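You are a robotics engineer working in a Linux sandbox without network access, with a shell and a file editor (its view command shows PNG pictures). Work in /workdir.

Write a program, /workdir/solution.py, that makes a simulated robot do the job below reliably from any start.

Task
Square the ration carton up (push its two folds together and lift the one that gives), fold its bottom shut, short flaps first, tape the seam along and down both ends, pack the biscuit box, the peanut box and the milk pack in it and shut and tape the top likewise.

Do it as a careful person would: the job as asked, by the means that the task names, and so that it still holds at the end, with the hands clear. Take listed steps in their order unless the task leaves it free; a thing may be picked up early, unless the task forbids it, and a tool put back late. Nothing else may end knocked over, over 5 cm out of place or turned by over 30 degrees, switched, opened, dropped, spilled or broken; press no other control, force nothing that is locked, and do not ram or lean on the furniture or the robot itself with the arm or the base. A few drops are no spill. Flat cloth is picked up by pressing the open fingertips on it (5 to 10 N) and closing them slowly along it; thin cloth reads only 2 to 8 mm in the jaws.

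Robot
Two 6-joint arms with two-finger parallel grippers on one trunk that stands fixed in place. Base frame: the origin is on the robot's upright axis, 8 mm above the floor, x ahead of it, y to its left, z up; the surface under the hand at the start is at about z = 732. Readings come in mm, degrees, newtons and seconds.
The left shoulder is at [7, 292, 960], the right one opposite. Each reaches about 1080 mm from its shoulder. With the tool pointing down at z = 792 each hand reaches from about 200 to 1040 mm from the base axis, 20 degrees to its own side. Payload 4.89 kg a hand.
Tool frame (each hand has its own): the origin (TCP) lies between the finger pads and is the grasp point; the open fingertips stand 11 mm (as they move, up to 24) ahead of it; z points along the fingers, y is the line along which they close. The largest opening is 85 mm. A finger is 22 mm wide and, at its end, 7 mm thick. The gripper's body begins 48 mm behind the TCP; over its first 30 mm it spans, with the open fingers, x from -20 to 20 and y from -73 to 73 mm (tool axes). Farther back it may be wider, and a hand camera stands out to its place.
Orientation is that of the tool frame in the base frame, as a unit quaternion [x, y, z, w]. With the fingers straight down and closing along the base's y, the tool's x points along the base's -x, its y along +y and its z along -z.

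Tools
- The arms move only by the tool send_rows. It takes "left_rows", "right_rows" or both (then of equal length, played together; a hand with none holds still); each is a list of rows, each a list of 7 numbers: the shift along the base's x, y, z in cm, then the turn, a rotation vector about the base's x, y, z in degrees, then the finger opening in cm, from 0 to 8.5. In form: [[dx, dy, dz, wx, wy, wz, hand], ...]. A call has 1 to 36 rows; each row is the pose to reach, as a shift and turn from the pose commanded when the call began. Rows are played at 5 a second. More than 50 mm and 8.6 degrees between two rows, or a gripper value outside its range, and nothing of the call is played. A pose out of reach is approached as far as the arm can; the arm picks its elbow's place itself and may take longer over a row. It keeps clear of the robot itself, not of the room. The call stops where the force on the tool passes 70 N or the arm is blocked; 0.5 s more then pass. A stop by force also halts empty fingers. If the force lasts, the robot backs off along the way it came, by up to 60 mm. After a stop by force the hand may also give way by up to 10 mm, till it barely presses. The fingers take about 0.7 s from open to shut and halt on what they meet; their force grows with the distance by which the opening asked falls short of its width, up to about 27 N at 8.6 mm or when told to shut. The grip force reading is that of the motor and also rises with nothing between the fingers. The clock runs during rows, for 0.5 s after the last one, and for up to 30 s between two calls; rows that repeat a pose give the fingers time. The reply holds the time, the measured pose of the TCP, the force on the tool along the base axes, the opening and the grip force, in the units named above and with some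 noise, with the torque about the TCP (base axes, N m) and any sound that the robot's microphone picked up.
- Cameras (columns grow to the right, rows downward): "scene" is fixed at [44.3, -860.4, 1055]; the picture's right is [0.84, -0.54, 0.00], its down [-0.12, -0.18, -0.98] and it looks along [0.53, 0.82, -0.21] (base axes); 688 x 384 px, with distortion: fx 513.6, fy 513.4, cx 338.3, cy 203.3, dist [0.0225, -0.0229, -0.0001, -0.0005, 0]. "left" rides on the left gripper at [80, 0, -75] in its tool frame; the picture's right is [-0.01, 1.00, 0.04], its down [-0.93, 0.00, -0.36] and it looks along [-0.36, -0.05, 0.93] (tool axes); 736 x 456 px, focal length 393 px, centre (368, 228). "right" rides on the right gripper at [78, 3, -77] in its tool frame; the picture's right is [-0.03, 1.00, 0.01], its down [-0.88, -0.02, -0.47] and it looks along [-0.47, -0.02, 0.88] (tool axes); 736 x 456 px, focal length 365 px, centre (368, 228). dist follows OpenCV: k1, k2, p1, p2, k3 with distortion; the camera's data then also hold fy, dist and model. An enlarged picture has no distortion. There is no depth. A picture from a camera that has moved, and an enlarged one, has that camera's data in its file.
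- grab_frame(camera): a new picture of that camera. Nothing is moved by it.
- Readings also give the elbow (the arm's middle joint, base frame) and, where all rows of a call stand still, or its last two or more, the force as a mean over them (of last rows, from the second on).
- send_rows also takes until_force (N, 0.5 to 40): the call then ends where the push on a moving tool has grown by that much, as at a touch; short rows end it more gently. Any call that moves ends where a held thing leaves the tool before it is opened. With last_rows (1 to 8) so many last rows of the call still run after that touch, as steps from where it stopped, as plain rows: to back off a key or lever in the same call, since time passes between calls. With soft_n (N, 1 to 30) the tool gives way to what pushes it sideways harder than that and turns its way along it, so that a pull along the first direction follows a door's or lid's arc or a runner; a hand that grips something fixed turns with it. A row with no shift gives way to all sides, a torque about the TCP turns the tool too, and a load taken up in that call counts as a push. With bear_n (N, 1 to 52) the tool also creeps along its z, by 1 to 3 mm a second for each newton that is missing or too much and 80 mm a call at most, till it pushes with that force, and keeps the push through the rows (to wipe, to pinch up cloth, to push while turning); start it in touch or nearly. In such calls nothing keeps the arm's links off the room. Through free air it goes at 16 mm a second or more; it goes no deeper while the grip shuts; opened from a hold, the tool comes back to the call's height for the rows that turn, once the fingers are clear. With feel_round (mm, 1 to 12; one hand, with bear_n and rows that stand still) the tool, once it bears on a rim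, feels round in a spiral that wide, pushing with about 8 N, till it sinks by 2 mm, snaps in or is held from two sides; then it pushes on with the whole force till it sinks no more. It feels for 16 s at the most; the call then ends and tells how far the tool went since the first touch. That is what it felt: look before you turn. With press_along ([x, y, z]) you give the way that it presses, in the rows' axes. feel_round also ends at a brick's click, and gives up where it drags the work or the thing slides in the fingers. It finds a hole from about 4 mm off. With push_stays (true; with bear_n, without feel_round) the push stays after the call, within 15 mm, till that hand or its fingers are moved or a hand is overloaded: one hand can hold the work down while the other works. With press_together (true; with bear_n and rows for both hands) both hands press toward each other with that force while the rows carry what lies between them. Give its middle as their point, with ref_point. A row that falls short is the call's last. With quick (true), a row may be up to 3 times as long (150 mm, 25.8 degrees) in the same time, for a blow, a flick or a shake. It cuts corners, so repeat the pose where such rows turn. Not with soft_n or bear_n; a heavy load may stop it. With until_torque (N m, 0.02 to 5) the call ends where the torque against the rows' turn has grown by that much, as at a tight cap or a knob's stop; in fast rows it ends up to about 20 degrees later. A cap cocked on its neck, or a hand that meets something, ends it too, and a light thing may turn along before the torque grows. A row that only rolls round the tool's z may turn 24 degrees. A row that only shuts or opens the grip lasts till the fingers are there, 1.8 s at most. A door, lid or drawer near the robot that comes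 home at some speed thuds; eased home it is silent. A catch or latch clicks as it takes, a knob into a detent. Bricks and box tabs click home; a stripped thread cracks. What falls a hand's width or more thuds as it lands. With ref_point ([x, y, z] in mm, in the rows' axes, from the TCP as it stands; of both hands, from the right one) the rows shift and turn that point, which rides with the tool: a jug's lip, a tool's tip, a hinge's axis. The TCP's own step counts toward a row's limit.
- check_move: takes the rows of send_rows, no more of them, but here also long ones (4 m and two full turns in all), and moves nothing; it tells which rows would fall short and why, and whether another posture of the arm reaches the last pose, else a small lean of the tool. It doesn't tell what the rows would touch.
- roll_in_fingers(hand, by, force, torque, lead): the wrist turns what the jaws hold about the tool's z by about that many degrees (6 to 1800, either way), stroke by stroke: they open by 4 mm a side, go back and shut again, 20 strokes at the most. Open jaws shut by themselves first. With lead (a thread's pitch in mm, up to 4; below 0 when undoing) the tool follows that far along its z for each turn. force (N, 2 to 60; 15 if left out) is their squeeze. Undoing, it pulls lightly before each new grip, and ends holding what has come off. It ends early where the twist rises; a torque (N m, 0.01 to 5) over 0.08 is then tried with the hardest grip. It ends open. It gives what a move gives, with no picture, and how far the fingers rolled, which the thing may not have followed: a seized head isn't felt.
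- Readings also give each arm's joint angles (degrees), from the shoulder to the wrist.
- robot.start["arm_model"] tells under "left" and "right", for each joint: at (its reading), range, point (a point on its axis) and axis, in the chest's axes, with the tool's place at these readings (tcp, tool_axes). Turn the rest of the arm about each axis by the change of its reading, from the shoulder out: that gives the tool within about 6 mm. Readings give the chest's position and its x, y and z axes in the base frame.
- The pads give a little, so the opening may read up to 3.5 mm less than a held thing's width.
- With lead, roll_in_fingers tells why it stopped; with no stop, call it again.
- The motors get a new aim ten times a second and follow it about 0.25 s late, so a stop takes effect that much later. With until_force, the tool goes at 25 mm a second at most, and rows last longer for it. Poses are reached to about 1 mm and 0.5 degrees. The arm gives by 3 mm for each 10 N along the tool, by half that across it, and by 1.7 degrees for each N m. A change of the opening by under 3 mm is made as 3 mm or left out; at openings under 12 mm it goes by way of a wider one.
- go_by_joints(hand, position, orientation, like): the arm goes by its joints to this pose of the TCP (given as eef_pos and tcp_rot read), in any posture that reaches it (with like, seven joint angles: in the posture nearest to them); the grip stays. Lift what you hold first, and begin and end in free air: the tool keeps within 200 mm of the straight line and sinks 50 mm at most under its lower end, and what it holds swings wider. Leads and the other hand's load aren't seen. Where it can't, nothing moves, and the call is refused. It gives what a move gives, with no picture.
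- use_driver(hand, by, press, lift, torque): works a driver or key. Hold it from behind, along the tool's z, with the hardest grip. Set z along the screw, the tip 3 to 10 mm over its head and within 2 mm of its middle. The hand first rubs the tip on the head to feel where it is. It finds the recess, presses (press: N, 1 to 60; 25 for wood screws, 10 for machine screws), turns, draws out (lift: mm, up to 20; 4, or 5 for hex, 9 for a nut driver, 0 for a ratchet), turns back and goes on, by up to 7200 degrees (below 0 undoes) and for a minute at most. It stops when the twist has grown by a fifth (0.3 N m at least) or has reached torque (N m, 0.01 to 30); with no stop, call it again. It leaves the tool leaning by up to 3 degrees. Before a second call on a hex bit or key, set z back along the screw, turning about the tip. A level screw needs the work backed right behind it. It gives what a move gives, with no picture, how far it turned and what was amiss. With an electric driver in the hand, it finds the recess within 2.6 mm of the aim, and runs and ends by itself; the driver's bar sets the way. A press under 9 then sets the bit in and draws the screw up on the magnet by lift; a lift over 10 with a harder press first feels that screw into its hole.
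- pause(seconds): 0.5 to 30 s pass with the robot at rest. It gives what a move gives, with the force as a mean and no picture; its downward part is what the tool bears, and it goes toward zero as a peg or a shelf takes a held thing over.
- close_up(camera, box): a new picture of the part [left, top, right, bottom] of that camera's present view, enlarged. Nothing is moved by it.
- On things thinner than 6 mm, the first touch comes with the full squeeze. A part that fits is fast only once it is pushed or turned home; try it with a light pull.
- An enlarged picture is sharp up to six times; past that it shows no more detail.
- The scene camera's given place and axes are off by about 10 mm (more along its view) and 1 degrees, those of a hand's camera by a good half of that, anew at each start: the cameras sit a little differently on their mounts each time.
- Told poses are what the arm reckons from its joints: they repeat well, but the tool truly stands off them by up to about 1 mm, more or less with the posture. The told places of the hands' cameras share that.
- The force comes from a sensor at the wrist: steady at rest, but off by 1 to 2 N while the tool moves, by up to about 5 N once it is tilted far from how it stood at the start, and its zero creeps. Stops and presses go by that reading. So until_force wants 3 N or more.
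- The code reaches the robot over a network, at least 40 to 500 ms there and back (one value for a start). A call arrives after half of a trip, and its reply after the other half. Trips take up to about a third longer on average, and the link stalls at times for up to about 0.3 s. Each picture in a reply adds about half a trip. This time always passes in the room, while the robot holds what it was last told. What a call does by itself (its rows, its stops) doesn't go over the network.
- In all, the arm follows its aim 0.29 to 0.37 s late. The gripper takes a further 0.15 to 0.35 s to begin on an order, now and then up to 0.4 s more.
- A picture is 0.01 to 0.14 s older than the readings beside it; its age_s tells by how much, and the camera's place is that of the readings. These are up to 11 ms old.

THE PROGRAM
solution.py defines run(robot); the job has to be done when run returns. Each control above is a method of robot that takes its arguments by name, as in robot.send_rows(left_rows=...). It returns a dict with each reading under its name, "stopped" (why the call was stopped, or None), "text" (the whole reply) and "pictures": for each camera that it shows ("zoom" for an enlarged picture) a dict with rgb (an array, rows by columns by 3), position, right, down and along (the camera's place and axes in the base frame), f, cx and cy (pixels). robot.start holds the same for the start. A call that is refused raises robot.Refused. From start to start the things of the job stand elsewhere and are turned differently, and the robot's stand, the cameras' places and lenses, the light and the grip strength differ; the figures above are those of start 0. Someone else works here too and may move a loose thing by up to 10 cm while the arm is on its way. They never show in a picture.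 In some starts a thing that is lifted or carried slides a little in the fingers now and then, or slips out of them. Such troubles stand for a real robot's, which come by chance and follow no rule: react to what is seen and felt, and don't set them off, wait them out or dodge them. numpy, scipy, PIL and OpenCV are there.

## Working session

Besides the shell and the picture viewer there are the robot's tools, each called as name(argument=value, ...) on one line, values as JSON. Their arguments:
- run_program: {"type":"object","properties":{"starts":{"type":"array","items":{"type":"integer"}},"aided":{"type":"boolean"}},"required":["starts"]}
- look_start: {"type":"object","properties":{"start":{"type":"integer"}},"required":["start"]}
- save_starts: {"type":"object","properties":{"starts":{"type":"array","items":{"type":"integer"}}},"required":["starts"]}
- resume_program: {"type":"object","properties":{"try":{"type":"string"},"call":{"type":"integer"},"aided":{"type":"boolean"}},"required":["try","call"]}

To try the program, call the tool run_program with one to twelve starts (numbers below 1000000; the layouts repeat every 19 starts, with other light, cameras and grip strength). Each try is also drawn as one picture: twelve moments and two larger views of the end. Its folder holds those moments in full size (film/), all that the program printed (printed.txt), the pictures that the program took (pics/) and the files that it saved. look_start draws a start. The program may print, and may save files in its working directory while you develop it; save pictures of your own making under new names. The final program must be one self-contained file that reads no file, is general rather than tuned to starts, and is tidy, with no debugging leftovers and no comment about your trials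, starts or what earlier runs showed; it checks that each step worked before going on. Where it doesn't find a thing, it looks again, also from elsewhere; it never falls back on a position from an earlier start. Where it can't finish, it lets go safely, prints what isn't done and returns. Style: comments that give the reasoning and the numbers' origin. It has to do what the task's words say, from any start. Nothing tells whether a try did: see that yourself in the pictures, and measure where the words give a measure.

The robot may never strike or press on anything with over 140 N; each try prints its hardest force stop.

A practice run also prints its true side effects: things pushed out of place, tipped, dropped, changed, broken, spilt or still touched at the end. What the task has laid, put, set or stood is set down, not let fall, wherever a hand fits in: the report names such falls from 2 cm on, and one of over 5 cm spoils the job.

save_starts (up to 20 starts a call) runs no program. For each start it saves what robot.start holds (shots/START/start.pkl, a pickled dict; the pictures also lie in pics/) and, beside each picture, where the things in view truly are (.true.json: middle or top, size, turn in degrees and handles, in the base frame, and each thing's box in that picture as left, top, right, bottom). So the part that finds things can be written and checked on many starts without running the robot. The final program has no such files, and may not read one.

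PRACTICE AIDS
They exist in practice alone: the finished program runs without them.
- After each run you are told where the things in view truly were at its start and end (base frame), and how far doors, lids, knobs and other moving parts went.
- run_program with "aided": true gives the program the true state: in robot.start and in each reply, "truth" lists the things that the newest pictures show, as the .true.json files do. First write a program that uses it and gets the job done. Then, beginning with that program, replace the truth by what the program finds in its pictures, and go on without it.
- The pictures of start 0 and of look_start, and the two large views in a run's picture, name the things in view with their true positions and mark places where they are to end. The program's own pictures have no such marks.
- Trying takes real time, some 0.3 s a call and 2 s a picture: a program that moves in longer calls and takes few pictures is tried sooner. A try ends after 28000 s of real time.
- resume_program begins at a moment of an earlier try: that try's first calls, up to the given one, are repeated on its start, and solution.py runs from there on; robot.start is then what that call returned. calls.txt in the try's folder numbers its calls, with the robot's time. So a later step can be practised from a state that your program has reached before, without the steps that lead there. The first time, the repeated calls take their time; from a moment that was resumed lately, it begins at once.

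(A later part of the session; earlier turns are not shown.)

```bash
cd /workdir && cat src/d_vision.py
```

```text
# --------------------------------------------------------------------------------------- vision
# Things are first spotted by their colours on maps of the table that all views are projected onto.
# A model's outline is then fitted to the edges in those views. The scene camera is not used: the
# hands' cameras can be calibrated by moving them, and they can go where the view is clear.

def ramp(value, low, high):
    return np.clip((value - low) / (high - low), 0, 1)


def sample(image, pixels, outside=0):
    pixels = np.clip(pixels, -9, 9999).astype(np.float32)
    return cv2.remap(image, pixels[..., 0], pixels[..., 1], cv2.INTER_LINEAR, borderValue=outside)


class Camera:
    """What has been learnt of one hand's camera: its colour cast and how far off it sits on its mount."""
    SPREAD = np.array([5, 5, 5, 0.6, 0.6, 0.6])         # the stated errors of its place and axes

    def __init__(self):
        self.casts, self.error = [], np.zeros(6)


DIRECTIONS = np.array([d / norm(d) for d in itertools.product((-1.0, 0.0, 1.0), repeat=3) if any(d)])


class View:
    """One picture, how much each pixel looks like each colour, and which pixels the robot hides."""

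    def __init__(self, camera, picture, robot_balls):
        self.camera, self.focal = camera, picture["f"]
        self.centre = np.array([picture["cx"], picture["cy"]]) - 0.5
        self.told = np.eye(4)
        self.told[:3] = np.array([picture[key] for key in ("right", "down", "along", "position")]).T
        self.rgb = cv2.GaussianBlur(np.asarray(picture["rgb"], np.float32), (0, 0), 0.7)
        self.free = np.ones(self.rgb.shape[:2], np.float32)
        for ball in robot_balls:
            self.blank(self.free, ball[:3] + (ball[3] + 5) * DIRECTIONS)

        # Ratios of the channels do not depend on shading. The first views are wide ones, mostly of grey
        # steel and floor, so their median ratio is the cast. Glare and deep shadow have no colour.
        ratios = -np.diff(np.log(self.rgb + 4), axis=2)
        lit = (self.rgb.max(2) > 14) & (self.rgb.min(2) < 235)
        if len(camera.casts) < 4:
            camera.casts.append(np.median(ratios[lit & (self.free > 0) & (abs(ratios).max(2) < 0.45)], axis=0))
        red, yellow = np.moveaxis((ratios - np.median(camera.casts, axis=0)) * lit[..., None], 2, 0)
        # In these terms card is about (0.2, 0.3), its print (-0.1, 0.3), red things (0.7, 0.1), the
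        # biscuit box (0.2, 1.2), tape (0.4, 0.8) and the milk pack's band (-0.3, -0.5).
        warmth = red + yellow
        self.colour = {"warm": ramp(warmth, 0.08, 0.3), "green": ramp(yellow - red, 0.2, 0.35) * ramp(red, 0.08, 0),
                       "red": ramp(red, 0.25, 0.45) * ramp(red - yellow, -0.05, 0.15),
                       "yellow": ramp(yellow - 1.5 * red, 0.3, 0.6), "blue": ramp(warmth, -0.3, -0.6),
                       "tape": ramp(warmth, 0.65, 0.9)}
        for name in ("red", "yellow", "green"):             # fill in the lettering
            self.colour[name] = cv2.morphologyEx(self.colour[name], cv2.MORPH_CLOSE, np.ones((9, 9)))
        self.colour["blue"] = cv2.dilate(self.colour["blue"], np.ones((15, 15)))    # from above it is a thin line
        self.colour["card"] = np.maximum(self.colour["warm"], self.colour["green"]) * (
            1 - np.maximum(self.colour["red"], self.colour["yellow"]))

    def pose(self):
        return self.told @ shift(*self.camera.error[:3]) @ turn(self.camera.error[3:])

    def project(self, points):
        pose = self.pose()
        seen = (points - pose[:3, 3]) @ pose[:3, :3]
        return self.centre + self.focal * seen[..., :2] / np.maximum(seen[..., 2:], 1)

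    def depth(self, points):
        return (points - self.told[:3, 3]) @ self.told[:3, 2]

    def blank(self, mask, points):
        points = points[self.depth(points) > 30]
        if len(points) > 2:
            cv2.fillConvexPoly(mask, cv2.convexHull(self.project(points).astype(np.int32)), 0)


def looks_like(views, colour, points, taken=()):
    """From 0 to 1 for each of a grid of points, and the less the fewer views show it. Pixels of the
    taken blocks belong to something else."""
    total = weight = 0
    for view in views:
        pixels, free = view.project(points), view.free.copy()
        for block in taken:
            view.blank(free, block.corners())
        free = sample(free, pixels)
        total, weight = total + free * sample(view.colour[colour], pixels), weight + free
    return total / (0.8 * weight + 0.2 * len(views))


def spot(views, patches, table, near, reach, yaws, taken=()):
    """The best place for a template within reach of a point, and its score up to 1. A patch is
    (colour, x, y, z, length, width, weight), with a negative weight where the colour must not be."""
    cell = 6.0
    half = int(max(np.hypot(abs(x) + a / 2, abs(y) + b / 2) for _, x, y, _, a, b, _ in patches) / cell) + 1
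    ticks = cell * np.arange(-int(reach / cell) - half, int(reach / cell) + half + 1)
    xs, ys = np.meshgrid(near[0] + ticks, near[1] + ticks)
    maps = {(colour, z): looks_like(views, colour, np.dstack([xs, ys, np.full_like(xs, table + z)]), taken)
            for colour, z in {(patch[0], patch[3]) for patch in patches}}
    dx, dy = np.meshgrid(*2 * [cell * np.arange(-half, half + 1)])
    off_table = (xs < 210) | (np.hypot(xs, ys) > 1350)      # on the robot's own bench, or far out of reach
    best = (-np.inf, None)
    for yaw in yaws:
        u, v = dx * cosd(yaw) + dy * sind(yaw), dy * cosd(yaw) - dx * sind(yaw)
        kernels = dict.fromkeys(maps, 0)
        for colour, x, y, z, length, width, weight in patches:
            inside = (abs(u - x) <= length / 2) & (abs(v - y) <= width / 2)
            kernels[colour, z] = kernels[colour, z] + weight * inside / inside.sum()
        score = sum(cv2.filter2D(maps[key], -1, kernels[key]) for key in maps)[half:-half, half:-half]
        score[off_table[half:-half, half:-half]] = -1
        row, column = np.add(np.unravel_index(score.argmax(), score.shape), half)
        if score.max() > best[0]:
            best = (score.max(), place(xs[row, column], ys[row, column], table, yaw))
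    return best[1], best[0] / sum(max(patch[6], 0) for patch in patches)


def slab(colour, length, width, z, x=0.0, gap=14):
    """Patches for a level rectangle of one colour with none of it around."""
    around = [(colour, x + s * (length / 2 + gap), 0, z, 14, width, -0.2) for s in (1, -1)]
    around += [(colour, x, s * (width / 2 + gap), z, length, 14, -0.2) for s in (1, -1)]
    return [(colour, x, 0, z, length, width, 1)] + around


def cuboid(size, pose=np.eye(4)):
    return Block(pose, size).corners()


def drum(radius, bottom, top, centre=ROLL):
    return np.array([(centre[0] + radius * cosd(a), centre[1] + radius * sind(a), z)
                     for a in range(0, 360, 15) for z in (bottom, top)])


class Shape:
    """How a thing looks: patches to spot it by, and convex solids, each (colour, corners), to fit.
    The solids may depend on sizes, which the fit may change by about their spread."""

    def __init__(self, patches, solids, period, sizes=(), spread=()):
        self.patches, self.solids, self.period, self.sizes, self.spread = patches, solids, period, sizes, spread


def carton_shape(rim, short, long):
    """The standing carton, about square, its upper flaps at about those angles inward from upright."""
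    def solids(corner, *angles):
        parts = [np.vstack([cuboid((LENGTH, 2 * SIDE, rim)), cuboid((2 * END, WIDTH, rim - SHORT_DROP))])]
        for azimuth, angle in zip((0, 180, 90, 270), angles):
            out, half, crease = (SIDE, LENGTH / 2, rim) if azimuth % 180 else (END, WIDTH / 2 - 3, rim - SHORT_DROP)
            parts.append(cuboid((BOARD, 2 * half, FLAP), turn(Z, azimuth) @ shift(out - BOARD / 2, 0, crease) @ turn(Y, -angle)))
        return [("card", corners + corners[:, 1:2] * cosd(corner) * X) for corners in parts]

    return Shape(slab("card", 2 * END, 2 * SIDE, 15) + slab("card", 2 * END, 2 * SIDE, rim), solids, 180,
                 (90, short, short, long, long), (2, 3, 3, 8, 8))


def on_end_shape(way):
    """The taped carton after the first of the two quarter turns in that way."""
    pose = shift(z=END) @ turn(Y, -90 * way) @ shift(z=-HEIGHT / 2)
    solids = [(colour, apply(pose, corners)) for colour, corners in carton_shape(RIM_UPRIGHT, 0, 0).solids(90, 0, 0, 0, 0)]
    length, middle = HEIGHT / 2 + SPAN, -way * FLAP / 2
    return Shape(slab("card", length, 2 * SIDE, 15, middle) + slab("card", length, 2 * SIDE, 2 * END, middle), lambda: solids, 360)


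def tube_solids(angle):
    """The two long boards, and what lies between the short ones."""
    top = shift(WIDTH * cosd(angle), 0, WIDTH * sind(angle))
    low = cuboid((2 * END, 2 * (SPAN - SHORT_DROP), 0), shift(z=BOARD))[::2]
    return [("card", np.vstack([low, apply(top, low)]))] + [
        ("card", cuboid((LENGTH, 2 * SPAN, BOARD), pose)) for pose in (shift(), top @ shift(z=BOARD))]


def box_shape(patches, colour, *size):
    """Glare can bleach a box, but the rim of its top always shows. Sizes vary by some percent."""
    return Shape(patches, lambda *size: [(colour, cuboid(size)), (None, cuboid(size)[1::2])], 180, size, 0.06 * np.array(size))


# The print lies on the long wall next to the fold that gives, which tells the flat's ends apart. The flat
# gapes by 2 degrees, and the boards stop just short of the creases.
FLAT_SECTION = ((-103, 2.5), (-103, 7.5), (244, 6.5), (244, 11.5))
FLAT = Shape(slab("card", *FLAT_SIZE[:2], 8, WIDTH / 2) + [("green", WIDTH, 5, 8, 160, 40, 0.3), ("green", -30, 5, 8, 110, 40, -0.2)],
             lambda: [("card", np.array([(x, y, z) for x, z in FLAT_SECTION for y in (-SPAN, SPAN)]))], 360)
TUBE = Shape(slab("card", 2 * END, 2 * SPAN, 10) + slab("card", 2 * END, 2 * SPAN, 2 * SIDE - 5), tube_solids, 360, (89,), (10,))
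GUN = Shape([("red", *ROLL, 53, 50, 50, 1), ("warm", *ROLL, 53, 84, 84, 0.5), ("red", *HANDLE[:2, 3], 34, 110, 18, 1)]
            + [("red", ROLL[0] + 48 * cosd(a), ROLL[1] + 48 * sind(a), 53, 12, 12, -0.1) for a in range(-120, 121, 60)]
            + [("red", -95, HANDLE[1, 3] + side, 34, 90, 10, -0.3) for side in (-28, 28)],
            lambda: [("warm", drum(ROLL_RADIUS, 4, ROLL_TOP)), ("red", drum(HUB_RADIUS, ROLL_TOP, ROLL_TOP)),
                     ("red", cuboid(HANDLE_SIZE, HANDLE))], 360)
# The leaflet bears two rows of four brown drawings on white.
LEAFLET = Shape([("warm", up * sind(LEAFLET_LEAN), y, up * cosd(LEAFLET_LEAN), 24, 60, weight)
                 for y in (-158, -55, 48, 151) for up, weight in ((14, -0.6), (68, 1), (138, -1), (210, 1), (280, -0.4))], None, 360)
# The milk pack is as pale as the table but for its blue band, so it is fitted to edges of any colour.
GOODS = {"biscuit box": box_shape(slab("yellow", 115, 46, 34), "warm", 115, 46, 40),
         "peanut box": box_shape(slab("red", 85, 50, 28), "warm", 85, 50, 34),
         "milk pack": box_shape([("blue", 0, 0, z, 34, 34, 1) for z in (8, 26)] + [("blue", 0, 0, 26, 130, 130, -2)],
                                None, 40, 33, 95)}


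def outline_marks(view, solids, reach):
    """Cut the solids' outlines into short pieces and find the edge within reach, in mm, of each.
    Returns the pieces' middles as weights on all corners, their normals, the edges' pixels and
    strengths."""
    pixels = [view.project(corners) for _, corners in solids]
    hulls = [cv2.convexHull(p.astype(np.float32), returnPoints=False).ravel() for p in pixels]
    firsts, lowest = np.cumsum([0] + [len(p) for p in pixels]), min(corners[:, 2].min() for _, corners in solids)
    marks = []
    for k, (colour, corners) in enumerate(solids):
        depth = view.depth(corners)
        if depth.min() < 40:
            continue
        pieces = []
        for a, b in zip(hulls[k], np.roll(hulls[k], -1)):
            # The table mirrors a wall, so the wall's foot may show no edge.
            at_foot = np.ptp(corners[:, 2]) > 25 and corners[[a, b], 2].max() < lowest + 1
            count = 0 if at_foot else min(40, int(norm(pixels[k][b] - pixels[k][a]) / 16 + 0.7))
            for part in (np.arange(count) + 0.5) / max(count, 1):
                weights = np.zeros(firsts[-1])
                weights[firsts[k] + np.array([a, b])] = 1 - part, part
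                pieces.append((weights, (pixels[k][b] - pixels[k][a]) / count))
        if not pieces:
            continue
        weights, runs = map(np.array, zip(*pieces))
        middles = weights @ np.concatenate(pixels)
        normals = runs[:, ::-1] * (1, -1) / norm(runs, axis=1, keepdims=True)
        span = max(3, round(reach * view.focal / depth.mean()))
        across = np.arange(-span - 2, span + 2.1, 0.5)
        lines = middles[:, None] + across[:, None] * normals[:, None]

        def profile(image):
            return np.mean([sample(image, lines + along * runs[:, None]) for along in np.linspace(-0.4, 0.4, 7)], axis=0)

        # The steepest change of the picture gives the place; the thing's colour has to end there.
        shade = np.sqrt(profile(view.rgb))
        strength = norm(shade[:, 5:-3] - shade[:, 3:-5], axis=2)
        if colour:
            match = profile(view.colour[colour])
            strength = strength * np.maximum(match[:, :-8] - match[:, 8:], 0) ** 2
        offsets = across[4:-4]
        peak = (strength / (1 + (offsets / span) ** 2)).argmax(1)
        around = strength ** 2 * (abs(offsets - offsets[peak, None]) <= 1) + 1e-12
        found = middles + normals * ((around * offsets).sum(1) / around.sum(1))[:, None]
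        shown = sample(view.free, middles[:, None] + np.array([[-5], [5]]) * normals[:, None]).min(1) > 0.99
        for other, (its_colour, _) in enumerate(solids):    # no edge shows against a part of the same colour
            if colour and its_colour == colour and other != k:
                hull = pixels[other][hulls[other]].astype(np.float32)
                shown &= [cv2.pointPolygonTest(hull, tuple(point), True) < -1 for point in middles + 3 * normals]
        strength = strength[np.arange(len(peak)), peak] * (sample(view.free, found[:, None] + 3 * normals[:, None])[:, 0] > 0.99)
        marks.append([values[shown] for values in (weights, normals, found, strength)])
    return [np.concatenate(values) for values in zip(*marks)]


def fit(views, model, guess, spread, reaches=(16, 8, 4), cameras=()):
    """Fit model(values), a list of solids in the base frame, and the mounts of the cameras named.
    Returns the values and the share of the outline in view that lies on an edge."""
    values, count = np.array(guess, float), len(guess)

    def errors(unknowns):
        for k, camera in enumerate(cameras):
            camera.error = unknowns[count + 6 * k:count + 6 * k + 6]
        corners = np.concatenate([corners for _, corners in model(unknowns[:count])])
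        return np.concatenate([((view.project(corners).T @ weights.T - found.T) * normals.T).sum(0) * (strength > 0.08)
                               for view, (weights, normals, found, strength) in marks])

    def cost(unknowns):
        # Far-off edges count less and less; the guesses hold whatever the edges leave open.
        off = errors(unknowns)
        return np.concatenate([np.sign(off) * soft * np.sqrt(np.log1p((off / soft) ** 2)), (unknowns[:count] - guess) / spread]
                              + [2 * camera.error / Camera.SPREAD for camera in cameras])

    for reach in reaches:
        marks = [(view, outline_marks(view, model(values), reach)) for view in views]
        marks, soft = [(view, found) for view, found in marks if found and len(found[0])], reach / 5
        if not marks:
            return values, 0.0
        unknowns = least_squares(cost, np.concatenate([values] + [c.error for c in cameras]), max_nfev=12, xtol=1e-5).x
        values, off = unknowns[:count], errors(unknowns)
    on_edge = (abs(off) < 1.6) & np.concatenate([found[3] > 0.08 for _, found in marks])
    return values, on_edge.sum() / (len(on_edge) + 2)


def settle(views, shape, pose, sizes=None, rise=0.01, **options):
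    """Fit a thing that stands on the table, whose height is known to rise. Returns pose, sizes and support."""
    def model(values):
        return [(colour, apply(pose @ place(*values[:4]), corners)) for colour, corners in shape.solids(*values[4:])]

    guess = (0, 0, 0, 0, *(shape.sizes if sizes is None else sizes))
    values, support = fit(views, model, guess, (20, 20, rise, 10, *shape.spread), **options)
    return pose @ place(*values[:4]), values[4:], support


def rim_guesses(views, pose, size):
    """A few poses and sizes near a first guess at which the picture changes most across a box's upper rim."""
    grid = np.array(list(itertools.product(range(-30, 31, 4), range(-30, 31, 4), (0.95, 1.05), range(0, 180, 10), (0.95, 1.05))))
    inner, outer = (outline(size[0] + gap, size[1] + gap, count=5).reshape(4, 5, 3)[:, 1:].reshape(-1, 3) for gap in (-7, 7))
    x, y = np.vstack([inner, outer]).T[:2]
    x, cos, sin = x * grid[:, 4:], cosd(grid[:, 3:4]), sind(grid[:, 3:4])
    points = apply(pose, np.dstack([grid[:, :1] + x * cos - y * sin, grid[:, 1:2] + x * sin + y * cos, grid[:, 2:3] * size[2] + 0 * x]))
    score = 0
    for view in views:
        pixels = view.project(points)
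        shade = np.sqrt(sample(view.rgb, pixels)).reshape(-1, 2, 4, 4, 3)
        free = sample(view.free, pixels).reshape(-1, 2, 4, 4).min((1, 3))
        step = norm(shade[:, 0].mean(2) - shade[:, 1].mean(2), axis=2)
        # The top's border is of one plain colour all round.
        uneven = norm(shade[:, 0] - shade[:, 0].mean((1, 2), keepdims=True), axis=3).mean(2)
        score = score + (free * np.log((step + 1) / (uneven + 1))).sum(1)
    guesses = []
    for _ in range(5):
        best = grid[score.argmax()]
        guesses.append((pose @ place(best[0], best[1], 0, best[3]), np.multiply(size, (best[4], 1, best[2]))))
        score[(abs(grid[:, :2] - best[:2]).max(1) < 7) & (abs(wrap(grid[:, 3] - best[3], 180)) < 25)] = -np.inf
    return guesses


def find(views, shape, table, near, reach, taken=(), yaws=None):
    """Spot a thing and fit it. Returns pose, sizes and support, which is 0 where its colour is missing."""
    pose, score = spot(views, shape.patches, table, near, reach, range(0, shape.period, 6) if yaws is None else yaws, taken)
    if score < 0.08:
        return pose, shape.sizes, 0.0
    if shape not in GOODS.values():
        return settle(views, shape, pose)
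    return max((settle(views, shape, *guess, reaches=(7, 4)) for guess in rim_guesses(views, pose, shape.sizes)),
               key=lambda result: result[2] - abs(result[1] / shape.sizes - 1).max())


def strip_shows(views, carton, points, normal):
    """Whether a face of the carton changes its colour alike at both edges of the tape's track through those
    points. None if no view shows that face. Glare can hide tape, so the best view counts."""
    across = TAPE_WIDTH / 2 + np.array([-10, -6, 6, 10])
    grid = apply(carton, np.array(points)[:, None] + np.append(across, -across)[:, None] * Y)
    contrast = np.full(len(points), -np.inf)
    for view in views:
        rays, pixels = view.pose()[:3, 3] - grid.mean(1), view.project(grid)
        clear = (rays @ carton[:3, :3] @ normal > 0.25 * norm(rays, axis=1)) & (sample(view.free, pixels).min(1) > 0.99)
        steps = np.diff(np.log(sample(view.rgb, pixels) + 4).reshape(-1, 2, 2, 2, 3).mean(3), axis=2)[:, :, 0]
        contrast[clear] = np.maximum(contrast, np.sqrt(np.maximum(steps.prod(1).sum(1), 0)))[clear]
    shown = contrast[np.isfinite(contrast)]
    return np.mean(shown > 0.09) > 0.75 if len(shown) > len(points) / 2 else None


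def fit_held_gun(views, tool, grip):
    """The grip as it is now, and its support. The gun can pivot between the pads and slide along them."""
    solids = GUN.solids()[::2] + [("tape", drum(ROLLER_RADIUS, ROLLER[2] - TAPE_WIDTH / 2, ROLLER[2] + TAPE_WIDTH / 2, ROLLER))]

    def gun(values):
        return shift(*values[:3]) @ shift(z=12) @ turn(values[3:]) @ shift(z=-12) @ inv(grip)

    def model(values):
        return [(colour, apply(tool @ gun(values), corners)) for colour, corners in solids]

    values, support = max((fit(views, model, (0, 0, 0, 0, pivot, 0), (2, 0.7, 2, 0.3, 5, 0.3), (12, 6, 4))
                           for pivot in (0, 5, 10, 16)), key=lambda result: result[1])
    return inv(gun(values)), support
```

```bash
cd /workdir && cat src/e_hands.py src/f_scene.py
```

```text
# ------------------------------------------------------------------------------------ the hands

def sight(target, azimuth, tilt, distance, roll):
    """The tool's pose with its camera at that azimuth, tilt and distance from a target. The target lies
    20 degrees off the tool's axis, in the part of the picture that the fingers leave free."""
    return (place(*target, azimuth) @ turn(Y, tilt) @ turn(Z, roll - azimuth) @ turn(X, 180) @ shift(z=-distance)
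            @ turn(Y, 20) @ shift(-79, 0, 76))


GIVE = 0.25                 # mm a newton: between the arm's stated give along the tool and across it
NOTHING = np.zeros((0, 4))
PARKED = {"left": finger(430, 330, 1090, 180, 0), "right": finger(400, -620, 1090, 180, 0)}


class Hands:
    """Both arms: the poses commanded, moves along paths and round obstacles, and pictures."""

    def __init__(self, robot):
        self.robot, self.reading = robot, robot.start
        self.aim = {hand: self.pose(hand) for hand in HANDS}
        self.opening = {hand: min(OPEN, self.width(hand)) for hand in HANDS}
        self.load = dict.fromkeys(HANDS, NOTHING)       # what a hand holds, as balls in its frame
        self.cameras = {hand: Camera() for hand in HANDS}
        self.heard = []

    def pose(self, hand):
        pose = shift(*self.reading[hand + "_eef_pos"])
        pose[:3, :3] = Rotation.from_quat(self.reading[hand + "_tcp_rot"]).as_matrix()
        return pose

    def force(self, hand):
        return np.array(self.reading[hand + "_ft_force"], float)

    def width(self, hand):
        return self.reading[hand + "_gripper_width"]

    def tool(self, hand, opening=None):
        return np.vstack([hand_balls(self.width(hand) if opening is None else opening), self.load[hand]])

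    def balls(self, hand):
        centres, radii, _ = arm_balls(hand, self.pose(hand)[None], hand_balls(self.width(hand)))
        return np.c_[centres[0], radii]

    def note(self, reply):
        self.reading = {**self.reading, **reply}
        self.heard += reply.get("heard", "").replace(",", " ").split()
        return reply

    def hear(self, sound):
        """How often that sound came since the last time of asking."""
        count, self.heard = self.heard.count(sound), []
        return count

    def wait(self, seconds):
        self.note(self.robot.pause(seconds=seconds))

    def view(self, hand):
        picture = self.note(self.robot.grab_frame(camera=hand))["pictures"][hand]
        return View(self.cameras[hand], picture, np.vstack([self.balls(each) for each in HANDS]))

    def move(self, who, path, speed=220.0, spin=40.0, hold=0, opening=None, carrying=False, **options):
        """Follow a path: poses for one hand, or tuples of poses for a tuple of hands. Speeds are per second
        and hold counts rows at the end. Tells whether a touch, asked for by until_force, ended it."""
        hands, path = ((who,), [[pose] for pose in path]) if who in HANDS else (who, list(path))
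        if opening is not None:
            self.opening.update(dict.fromkeys(hands, float(np.clip(opening, SHUT, OPEN))))
        steps = refine([[self.aim[hand] for hand in hands]] + path, speed / 5, spin / 5)
        steps += steps[-1:] * hold
        for first in range(0, len(steps), 36):
            part, meant = steps[first:first + 36], dict(self.aim)
            rows = {hand + "_rows": [[*(step / 10).tolist(), *twist.tolist(), self.opening[hand] / 10]
                                     for step, twist in (difference(self.aim[hand], poses[k]) for poses in part)]
                    for k, hand in enumerate(hands)}
            try:
                reply = self.note(self.robot.send_rows(**rows, **options))
            except self.robot.Refused as refusal:
                raise Trouble(f"a move was refused ({refusal})") from None
            meant.update(zip(hands, part[-1]))
            # A stop or a pose out of reach leaves the command where the tool is.
            short = "out of reach" in reply["text"] or "would meet" in reply["text"]
            let_go = bool(reply["stopped"]) and "left the tool" in reply["text"]
            loose = HANDS if let_go else hands if reply["stopped"] or short else ()
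            self.aim = {hand: self.pose(hand) if hand in loose else meant[hand] for hand in HANDS}
            for hand in HANDS:      # fingers that reach the opening asked hold nothing
                if len(self.load[hand]) and (let_go and f"({hand} hand)" in reply["text"] or self.width(hand) < self.opening[hand] + 0.3):
                    self.load[hand] = NOTHING
                    raise Trouble("the load slipped from the fingers")
            if let_go and carrying:
                raise Trouble("the carton slipped from the hands")
            if let_go:
                return self.carry_on(hands, meant, steps[first:], speed, spin, options)
            if reply["stopped"] and "until_force" in options:
                return True
            if reply["stopped"]:
                raise Trouble(f"a move was stopped ({reply['stopped']})")
            if short and max(norm(self.aim[hand][:3, 3] - meant[hand][:3, 3]) for hand in hands) > 12:
                raise Trouble("an arm did not reach its pose")
        return False

    def carry_on(self, hands, meant, steps, speed, spin, options):
        """Open fingers that leave the card count as losing a held thing, which halts both arms."""
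        for hand in set(HANDS) - set(hands):
            self.move(hand, [meant[hand]], speed=40)
        reached = np.argmin([norm(poses[0][:3, 3] - self.aim[hands[0]][:3, 3]) for poses in steps[:36]])
        return self.move(hands, steps[reached:], speed, spin, **options)

    def touch(self, hand, beyond, force=4.0):
        """Go toward a pose till the hand meets something, and tell whether it did."""
        return self.move(hand, [beyond], speed=15, spin=10, hold=1, until_force=force)

    def press(self, hand, path, force, direction, speed=40):
        """Follow a path while bearing on a surface. The command creeps along as far as the hand went and
        the arm gave."""
        self.move(hand, path, speed, hold=5, bear_n=force, press_along=direction.tolist())
        creep = (self.pose(hand) - self.aim[hand])[:3, 3] @ direction + GIVE * force
        self.aim[hand] = shift(*creep * direction) @ self.aim[hand]

    def grip(self, who, opening):
        hands = (who,) if who in HANDS else who
        if any(abs(self.opening[hand] - opening) > 0.1 for hand in hands):
            self.move(hands, [[self.aim[hand] for hand in hands]], hold=2, opening=opening)

    def routes(self, start, goal):
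        """Ways from one posture to another, the plainest first: straight, over the top, one hand after
        the other, and by way of the parking poses or of poses scattered round the straight way."""
        def raised(poses, height):
            return [shift(z=height * (norm(a - b) > 1)) @ pose for pose, a, b in zip(poses, start, goal)]

        yield [start, goal]
        parked, scatter = [PARKED[hand] for hand in HANDS], np.random.default_rng(0)
        for height in (50, 120, 220):
            yield [start, raised(start, height), raised(goal, height), goal]
        for height in (0, 60, 160):
            up, over = raised(start, height), raised(goal, height)
            for via in ([up[0], over[1]], [over[0], up[1]]):
                yield [start, up, via, over, goal]
        for attempt in range(240):
            up, over = raised(start, scatter.uniform(0, 160)), raised(goal, scatter.uniform(0, 160))
            via = []
            for a, b, rest in zip(up, over, parked):
                pose = blend(blend(a, b, scatter.uniform()), rest, min(1, scatter.uniform(0, 1.5)))
                pose = shift(*scatter.normal(0, attempt / 2, 3)) @ pose @ turn(scatter.normal(0, attempt / 8, 3))
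                via.append(pose if norm(a - b) > 1 else a)
            yield [start, up, via, over, goal]

    def travel(self, goals, blocks, table, opening=None, spin=42.0):
        """Go through free air to the poses given by hand; the other hand stays as it is."""
        hands = tuple(hand for hand in HANDS if hand in goals)
        start = [self.aim[hand] for hand in HANDS]
        goal = [goals.get(hand, self.aim[hand]) for hand in HANDS]
        tools = {hand: self.tool(hand, max(self.width(hand), (opening or 0) * (hand in goals))) for hand in HANDS}

        def room(postures):
            return gaps(dict(zip(HANDS, np.swapaxes(postures, 0, 1))), tools, blocks, table, hands)

        # Ask for 20 mm in every gap all the way, but near the ends for no more than they have themselves.
        # Of the ways that at least touch nothing, take the first that gives this, or else the best.
        first, last, best = room([start]), room([goal]), (-np.inf, None)
        for route in self.routes(start, goal):
            found = room(refine(route, 20, 6))
            count = np.arange(found.shape[1])
            wanted = np.minimum(np.minimum(first + 2 * count, last + 2 * count[::-1]), 20)
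            spare = (found - wanted).min()
            if spare > best[0] + 1 and (found > np.minimum(np.minimum(first, last) - 8, 0)).all():
                best = (spare, route)
            if best[0] > -4:
                break
        if best[1] is None:
            raise Trouble("there is no free way for the arms")
        self.move(hands, [[pose for hand, pose in zip(HANDS, poses) if hand in goals] for poses in best[1][1:]],
                  spin=spin, hold=1, opening=opening)
        # In free air the reading is the better guide, so the next move takes out what error is left.
        self.aim.update({hand: self.pose(hand) for hand in hands})

    def viewpoint(self, hand, target, wish, other, blocks, table):
        """The pose nearest to the wish (azimuth, tilt, distance, roll) that the arm can take, with the
        other hand at its pose and nothing in the line of sight."""
        changes = np.array(list(itertools.product((0, -25, 25, -60, 60), (0, -12, 12, -25, 25), (0, -60, 70, 150),
                                                  (0, -30, 30, -65, 65, -110, 110))))
        poses = np.array([sight(target, *values) for values in wish + changes])
        both_poses = {each: (poses if each == hand else np.broadcast_to(other, poses.shape))[:, None] for each in HANDS}
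        room = clearance(both_poses, {each: self.tool(each, OPEN) for each in HANDS}, blocks, table, (hand,))[:, 0]
        rays = np.linspace(apply(poses, [(79, 0, -76)])[:, 0], target, 16, axis=1)
        for block in blocks:
            if block.distance(np.asarray(target)) > 0:
                room = np.minimum(room, np.maximum(15 + block.distance(rays[:, :-1]).min(1), 8))
        return poses[np.argmax(np.minimum(room, 30) - abs(changes) @ (0.08, 0.15, 0.03, 0.04))]


# ------------------------------------------------------------------------------------ the scene

OTHER = {"left": "right", "right": "left"}


def nearer_hand(point):
    """The gun lies far out on the right; for all else the left arm has the freer side."""
    return "left" if point[1] > -200 else "right"


class Scene:
    """Where the things are, kept up to date by looking."""

    def __init__(self, hands):
        self.hands = hands
        self.table = 738.0          # the stated height, good to 10 mm until it has been seen and felt
        self.pose, self.sizes, self.blocks = {}, {}, {}
        self.shapes = {"gun": GUN, **GOODS}
        self.calibration = None     # the views of the flat, and its pose in them

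    def obstacles(self, *without):
        return [block for name, blocks in self.blocks.items() if name not in without for block in blocks]

    def travel(self, goals, *without, **options):
        self.hands.travel(goals, self.obstacles(*without), self.table, **options)

    def look(self, **wishes):
        """A view by each hand named, as (target, wish for the viewpoint). An idle hand makes way."""
        poses = {hand: self.hands.aim[hand] if len(self.hands.load[hand]) else PARKED[hand] for hand in HANDS}
        for hand, (target, wish) in wishes.items():
            poses[hand] = self.hands.viewpoint(hand, target, wish, poses[OTHER[hand]], self.obstacles(), self.table)
        self.travel({hand: poses[hand] for hand in HANDS if not len(self.hands.load[hand])}, opening=SHUT)
        return [self.hands.view(hand) for hand in wishes]

    def look_with_both(self, target, azimuth, tilt, distance, roll):
        """The wish is for the left hand; the right one mirrors it."""
        return self.look(left=(target, (azimuth, tilt, distance, roll)), right=(target, (-azimuth, tilt, distance, -roll)))

    def look_round(self, hand, target, *wishes):
        """Views by one hand, each (azimuth from the arm's foot, tilt, distance)."""
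        foot = np.degrees(np.arctan2(*(ARM_BASE[hand] - target)[1::-1]))
        return [self.look(**{hand: (target, (foot + azimuth, tilt, distance, foot + azimuth))})[0]
                for azimuth, tilt, distance in wishes]

    def keep(self, name, pose, sizes=()):
        self.pose[name], self.sizes[name] = pose, sizes
        makers = {"gun": gun_blocks, "leaflet": leaflet_blocks}
        self.blocks[name] = makers[name](pose) if name in makers else [Block(pose.copy(), sizes)]

    def keep_carton(self, shape, pose, sizes=None):
        corners = np.concatenate([corners for _, corners in shape.solids(*(shape.sizes if sizes is None else sizes))])
        low, high = corners.min(0), corners.max(0)
        self.shapes["carton"], self.pose["carton"], self.sizes["carton"] = shape, pose, sizes
        self.blocks["carton"] = [Block(pose @ shift(*(low + high)[:2] / 2), (*(high - low)[:2], high[2]))]

    def survey(self):
        """Find everything. Until the leaflet is known, the hands stay above its height."""
        self.blocks["unknown"] = [Block(place(850, -150, self.table, 0), (1200, 1800, 255))]
        self.hands.grip(HANDS, SHUT)
        views = []
        for ahead, apart in ((520, 200), (830, 200), (380, 80), (680, 380)):
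            views += self.look(**{hand: ((ahead, side * apart - 180, self.table), (180, 20, 560, 180))
                                  for hand, side in zip(HANDS, (1, -1))})
            flat, score = spot(views, FLAT.patches, self.table, (650, -150), 480, range(0, 360, 6))
            if len(views) > 2 and score > 0.4:
                break
        else:
            raise Trouble("the flat carton was not found")

        # Seen from several sides and with the wrists rolled, the flat shows how the cameras really sit.
        middle = (flat @ FLAT_MIDDLE)[:3, 3]
        for wish in ((140, 28, 540, 230), (110, 38, 560, 120), (80, 22, 470, 20), (150, 20, 310, 150)):
            views += self.look_with_both(middle, *wish)
        flat, _, _ = settle(views, FLAT, flat, rise=15, reaches=(30, 16, 8, 4), cameras=list(self.hands.cameras.values()))
        self.table, self.calibration = flat[2, 3], (views[:], flat.copy())
        self.keep_carton(FLAT, flat)

        for attempt, side in enumerate((0, -250, 250)):
            views += self.look_with_both(middle + (300, side, 60), 160, 35, 600, 170)
            leaflet, score = spot(views, LEAFLET.patches, self.table, middle, 520, range(-90, 91, 3), self.blocks["carton"])
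            if score > 0.3:
                break
        else:
            raise Trouble("the leaflet, which the arms have to keep clear of, was not found")
        self.keep("leaflet", leaflet)
        self.blocks["unknown"] = [Block(place(850, -150, self.table, 0), (1200, 1800, 110))]
        for name in ("gun", *GOODS):
            self.search(name, views, middle)
        del self.blocks["unknown"]

    def set_table(self, height):
        """Take over the height that was felt, which also tells how far forward the cameras sit."""
        if self.calibration:
            (views, flat), self.calibration = self.calibration, None
            settle(views, FLAT, shift(z=height - flat[2, 3]) @ flat, cameras=list(self.hands.cameras.values()))
        for pose in list(self.pose.values()) + [block.pose for block in self.obstacles()]:
            pose[2, 3] += height - self.table
        self.table = height

    def bench(self):
        under = [block.corners() for name in ("carton", "gun", *GOODS) for block in self.blocks[name][:1]]
        return Bench(self.table, np.vstack(under + [apply(self.pose["leaflet"], outline(0, LEAFLET_WIDTH))]))

    def search(self, name, views, middle):
        """Spot a small thing in the views so far and confirm it from close by; failing that, look over
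        more of the table."""
        shape, wrong = self.shapes[name], []
        for dx, dy in ((0, 380), (0, -380), (-200, 300), (250, 300), (250, -300), (-200, -300)):
            taken = self.obstacles("unknown", "leaflet", name) + wrong[-2:]
            pose, _ = spot(views, shape.patches, self.table, middle, 560, range(0, shape.period, 10), taken)
            if self.locate(name, pose):
                return
            wrong.append(Block(pose, (90, 90, 60)))
            views += self.look_round("left" if dy > 0 else "right", middle + (dx, dy, 0), (0, 35, 480))
        raise Trouble(f"the {name} was not found")

    def locate(self, name, near):
        """Measure a small thing from close by. Tells whether it is there, within 130 mm of that pose."""
        shape, target = self.shapes[name], near[:3, 3] + 30 * Z
        hand, distance = nearer_hand(target), 400 if name == "gun" else 300
        views, best = [], (None, None, 0)
        for sides in (((50, 38), (-50, 38), (0, 10)), ((0, 45), (110, 30), (-110, 30))):
            views += self.look_round(hand, target, *[(*side, distance) for side in sides])
            for some in {len(views), 3}:    # the newest views alone tell more if it was moved meanwhile
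                found = find(views[-some:], shape, self.table, target, 130, self.obstacles("unknown", "leaflet", name))
                best = max(best, found, key=lambda result: result[2])
            if best[2] > 0.7:
                break
        if best[2] > 0.55:
            self.keep(name, *best[:2])
        return best[2] > 0.55

    def locate_carton(self, *others):
        """Measure the carton, which the last step has left about as it is known to be, or in one of the other shapes."""
        expected, views = self.pose["carton"], []
        for wish in ((120, 40, 480, 120), (165, 35, 540, 165), (70, 35, 540, 70)):
            views += self.look_with_both(self.blocks["carton"][0].corners().mean(0), *wish)
            found = [(self.shapes["carton"], *settle(views, self.shapes["carton"], expected))]
            if found[0][3] < 0.6:
                yaws = yaw_of(expected) + np.arange(-60, 61, 6)
                found += [(shape, *find(views[-4:], shape, self.table, expected[:3, 3], 150, yaws=yaws))
                          for shape in (self.shapes["carton"], *others)]
            shape, pose, sizes, support = max(found, key=lambda result: result[3])
            if support > (0.6 if len(views) < 6 else 0.4):
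                return self.keep_carton(shape, pose, sizes)
        raise Trouble("the carton does not look as it should")

    def find_again(self, name):
        if name == "carton":
            self.locate_carton()
        elif not self.locate(name, self.pose[name]):
            last = self.pose[name][:3, 3]
            self.search(name, self.look_round(nearer_hand(last), last, (30, 25, 520), (-30, 25, 520)), self.pose["carton"][:3, 3])

    def still_there(self, name, hands):
        """How well the cameras of those hands, from where they are, see a thing in its known place."""
        views, shape, known = [self.hands.view(hand) for hand in hands], self.shapes[name], self.pose[name]
        pose, _, support = settle(views, shape, known, self.sizes[name], reaches=(8, 4))
        if name in GOODS:           # a box that has moved lengthwise still fits with its long edges
            elsewhere, _, better = find(views, shape, self.table, known[:3, 3], 110, self.obstacles("leaflet", name))
            pose = elsewhere if better > support + 0.05 else pose
        return support if norm((pose - known)[:3, 3]) < 9 else 0.0

    def glance(self, name):
        """See that a small thing is where it was, and find it again if not."""
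        target = self.pose[name][:3, 3] + 30 * Z
        hand = nearer_hand(target)
        self.look_round(hand, target, (0, 25, 320))
        if self.still_there(name, [hand]) < 0.5:
            self.find_again(name)

    def tape_seen(self, rim):
        """For the far end, the seam and the near end: whether tape shows all along, or None where no camera can tell."""
        carton, top, yaw = self.pose["carton"], top_of(rim), yaw_of(self.pose["carton"])
        views = [self.look(left=(apply(carton, [(end * END, 0, top - 20)])[0], (yaw + 90 - 90 * end, 45, 270, yaw - 60)))[0]
                 for end in (-1, 1)]
        down = top - np.linspace(12, 52, 8)
        return [strip_shows(views, carton, points, normal) for points, normal in (
            ([(-END, 0, z) for z in down], -X), ([(x, 0, top) for x in np.linspace(-95, 95, 20)], Z), ([(END, 0, z) for z in down], X))]
```

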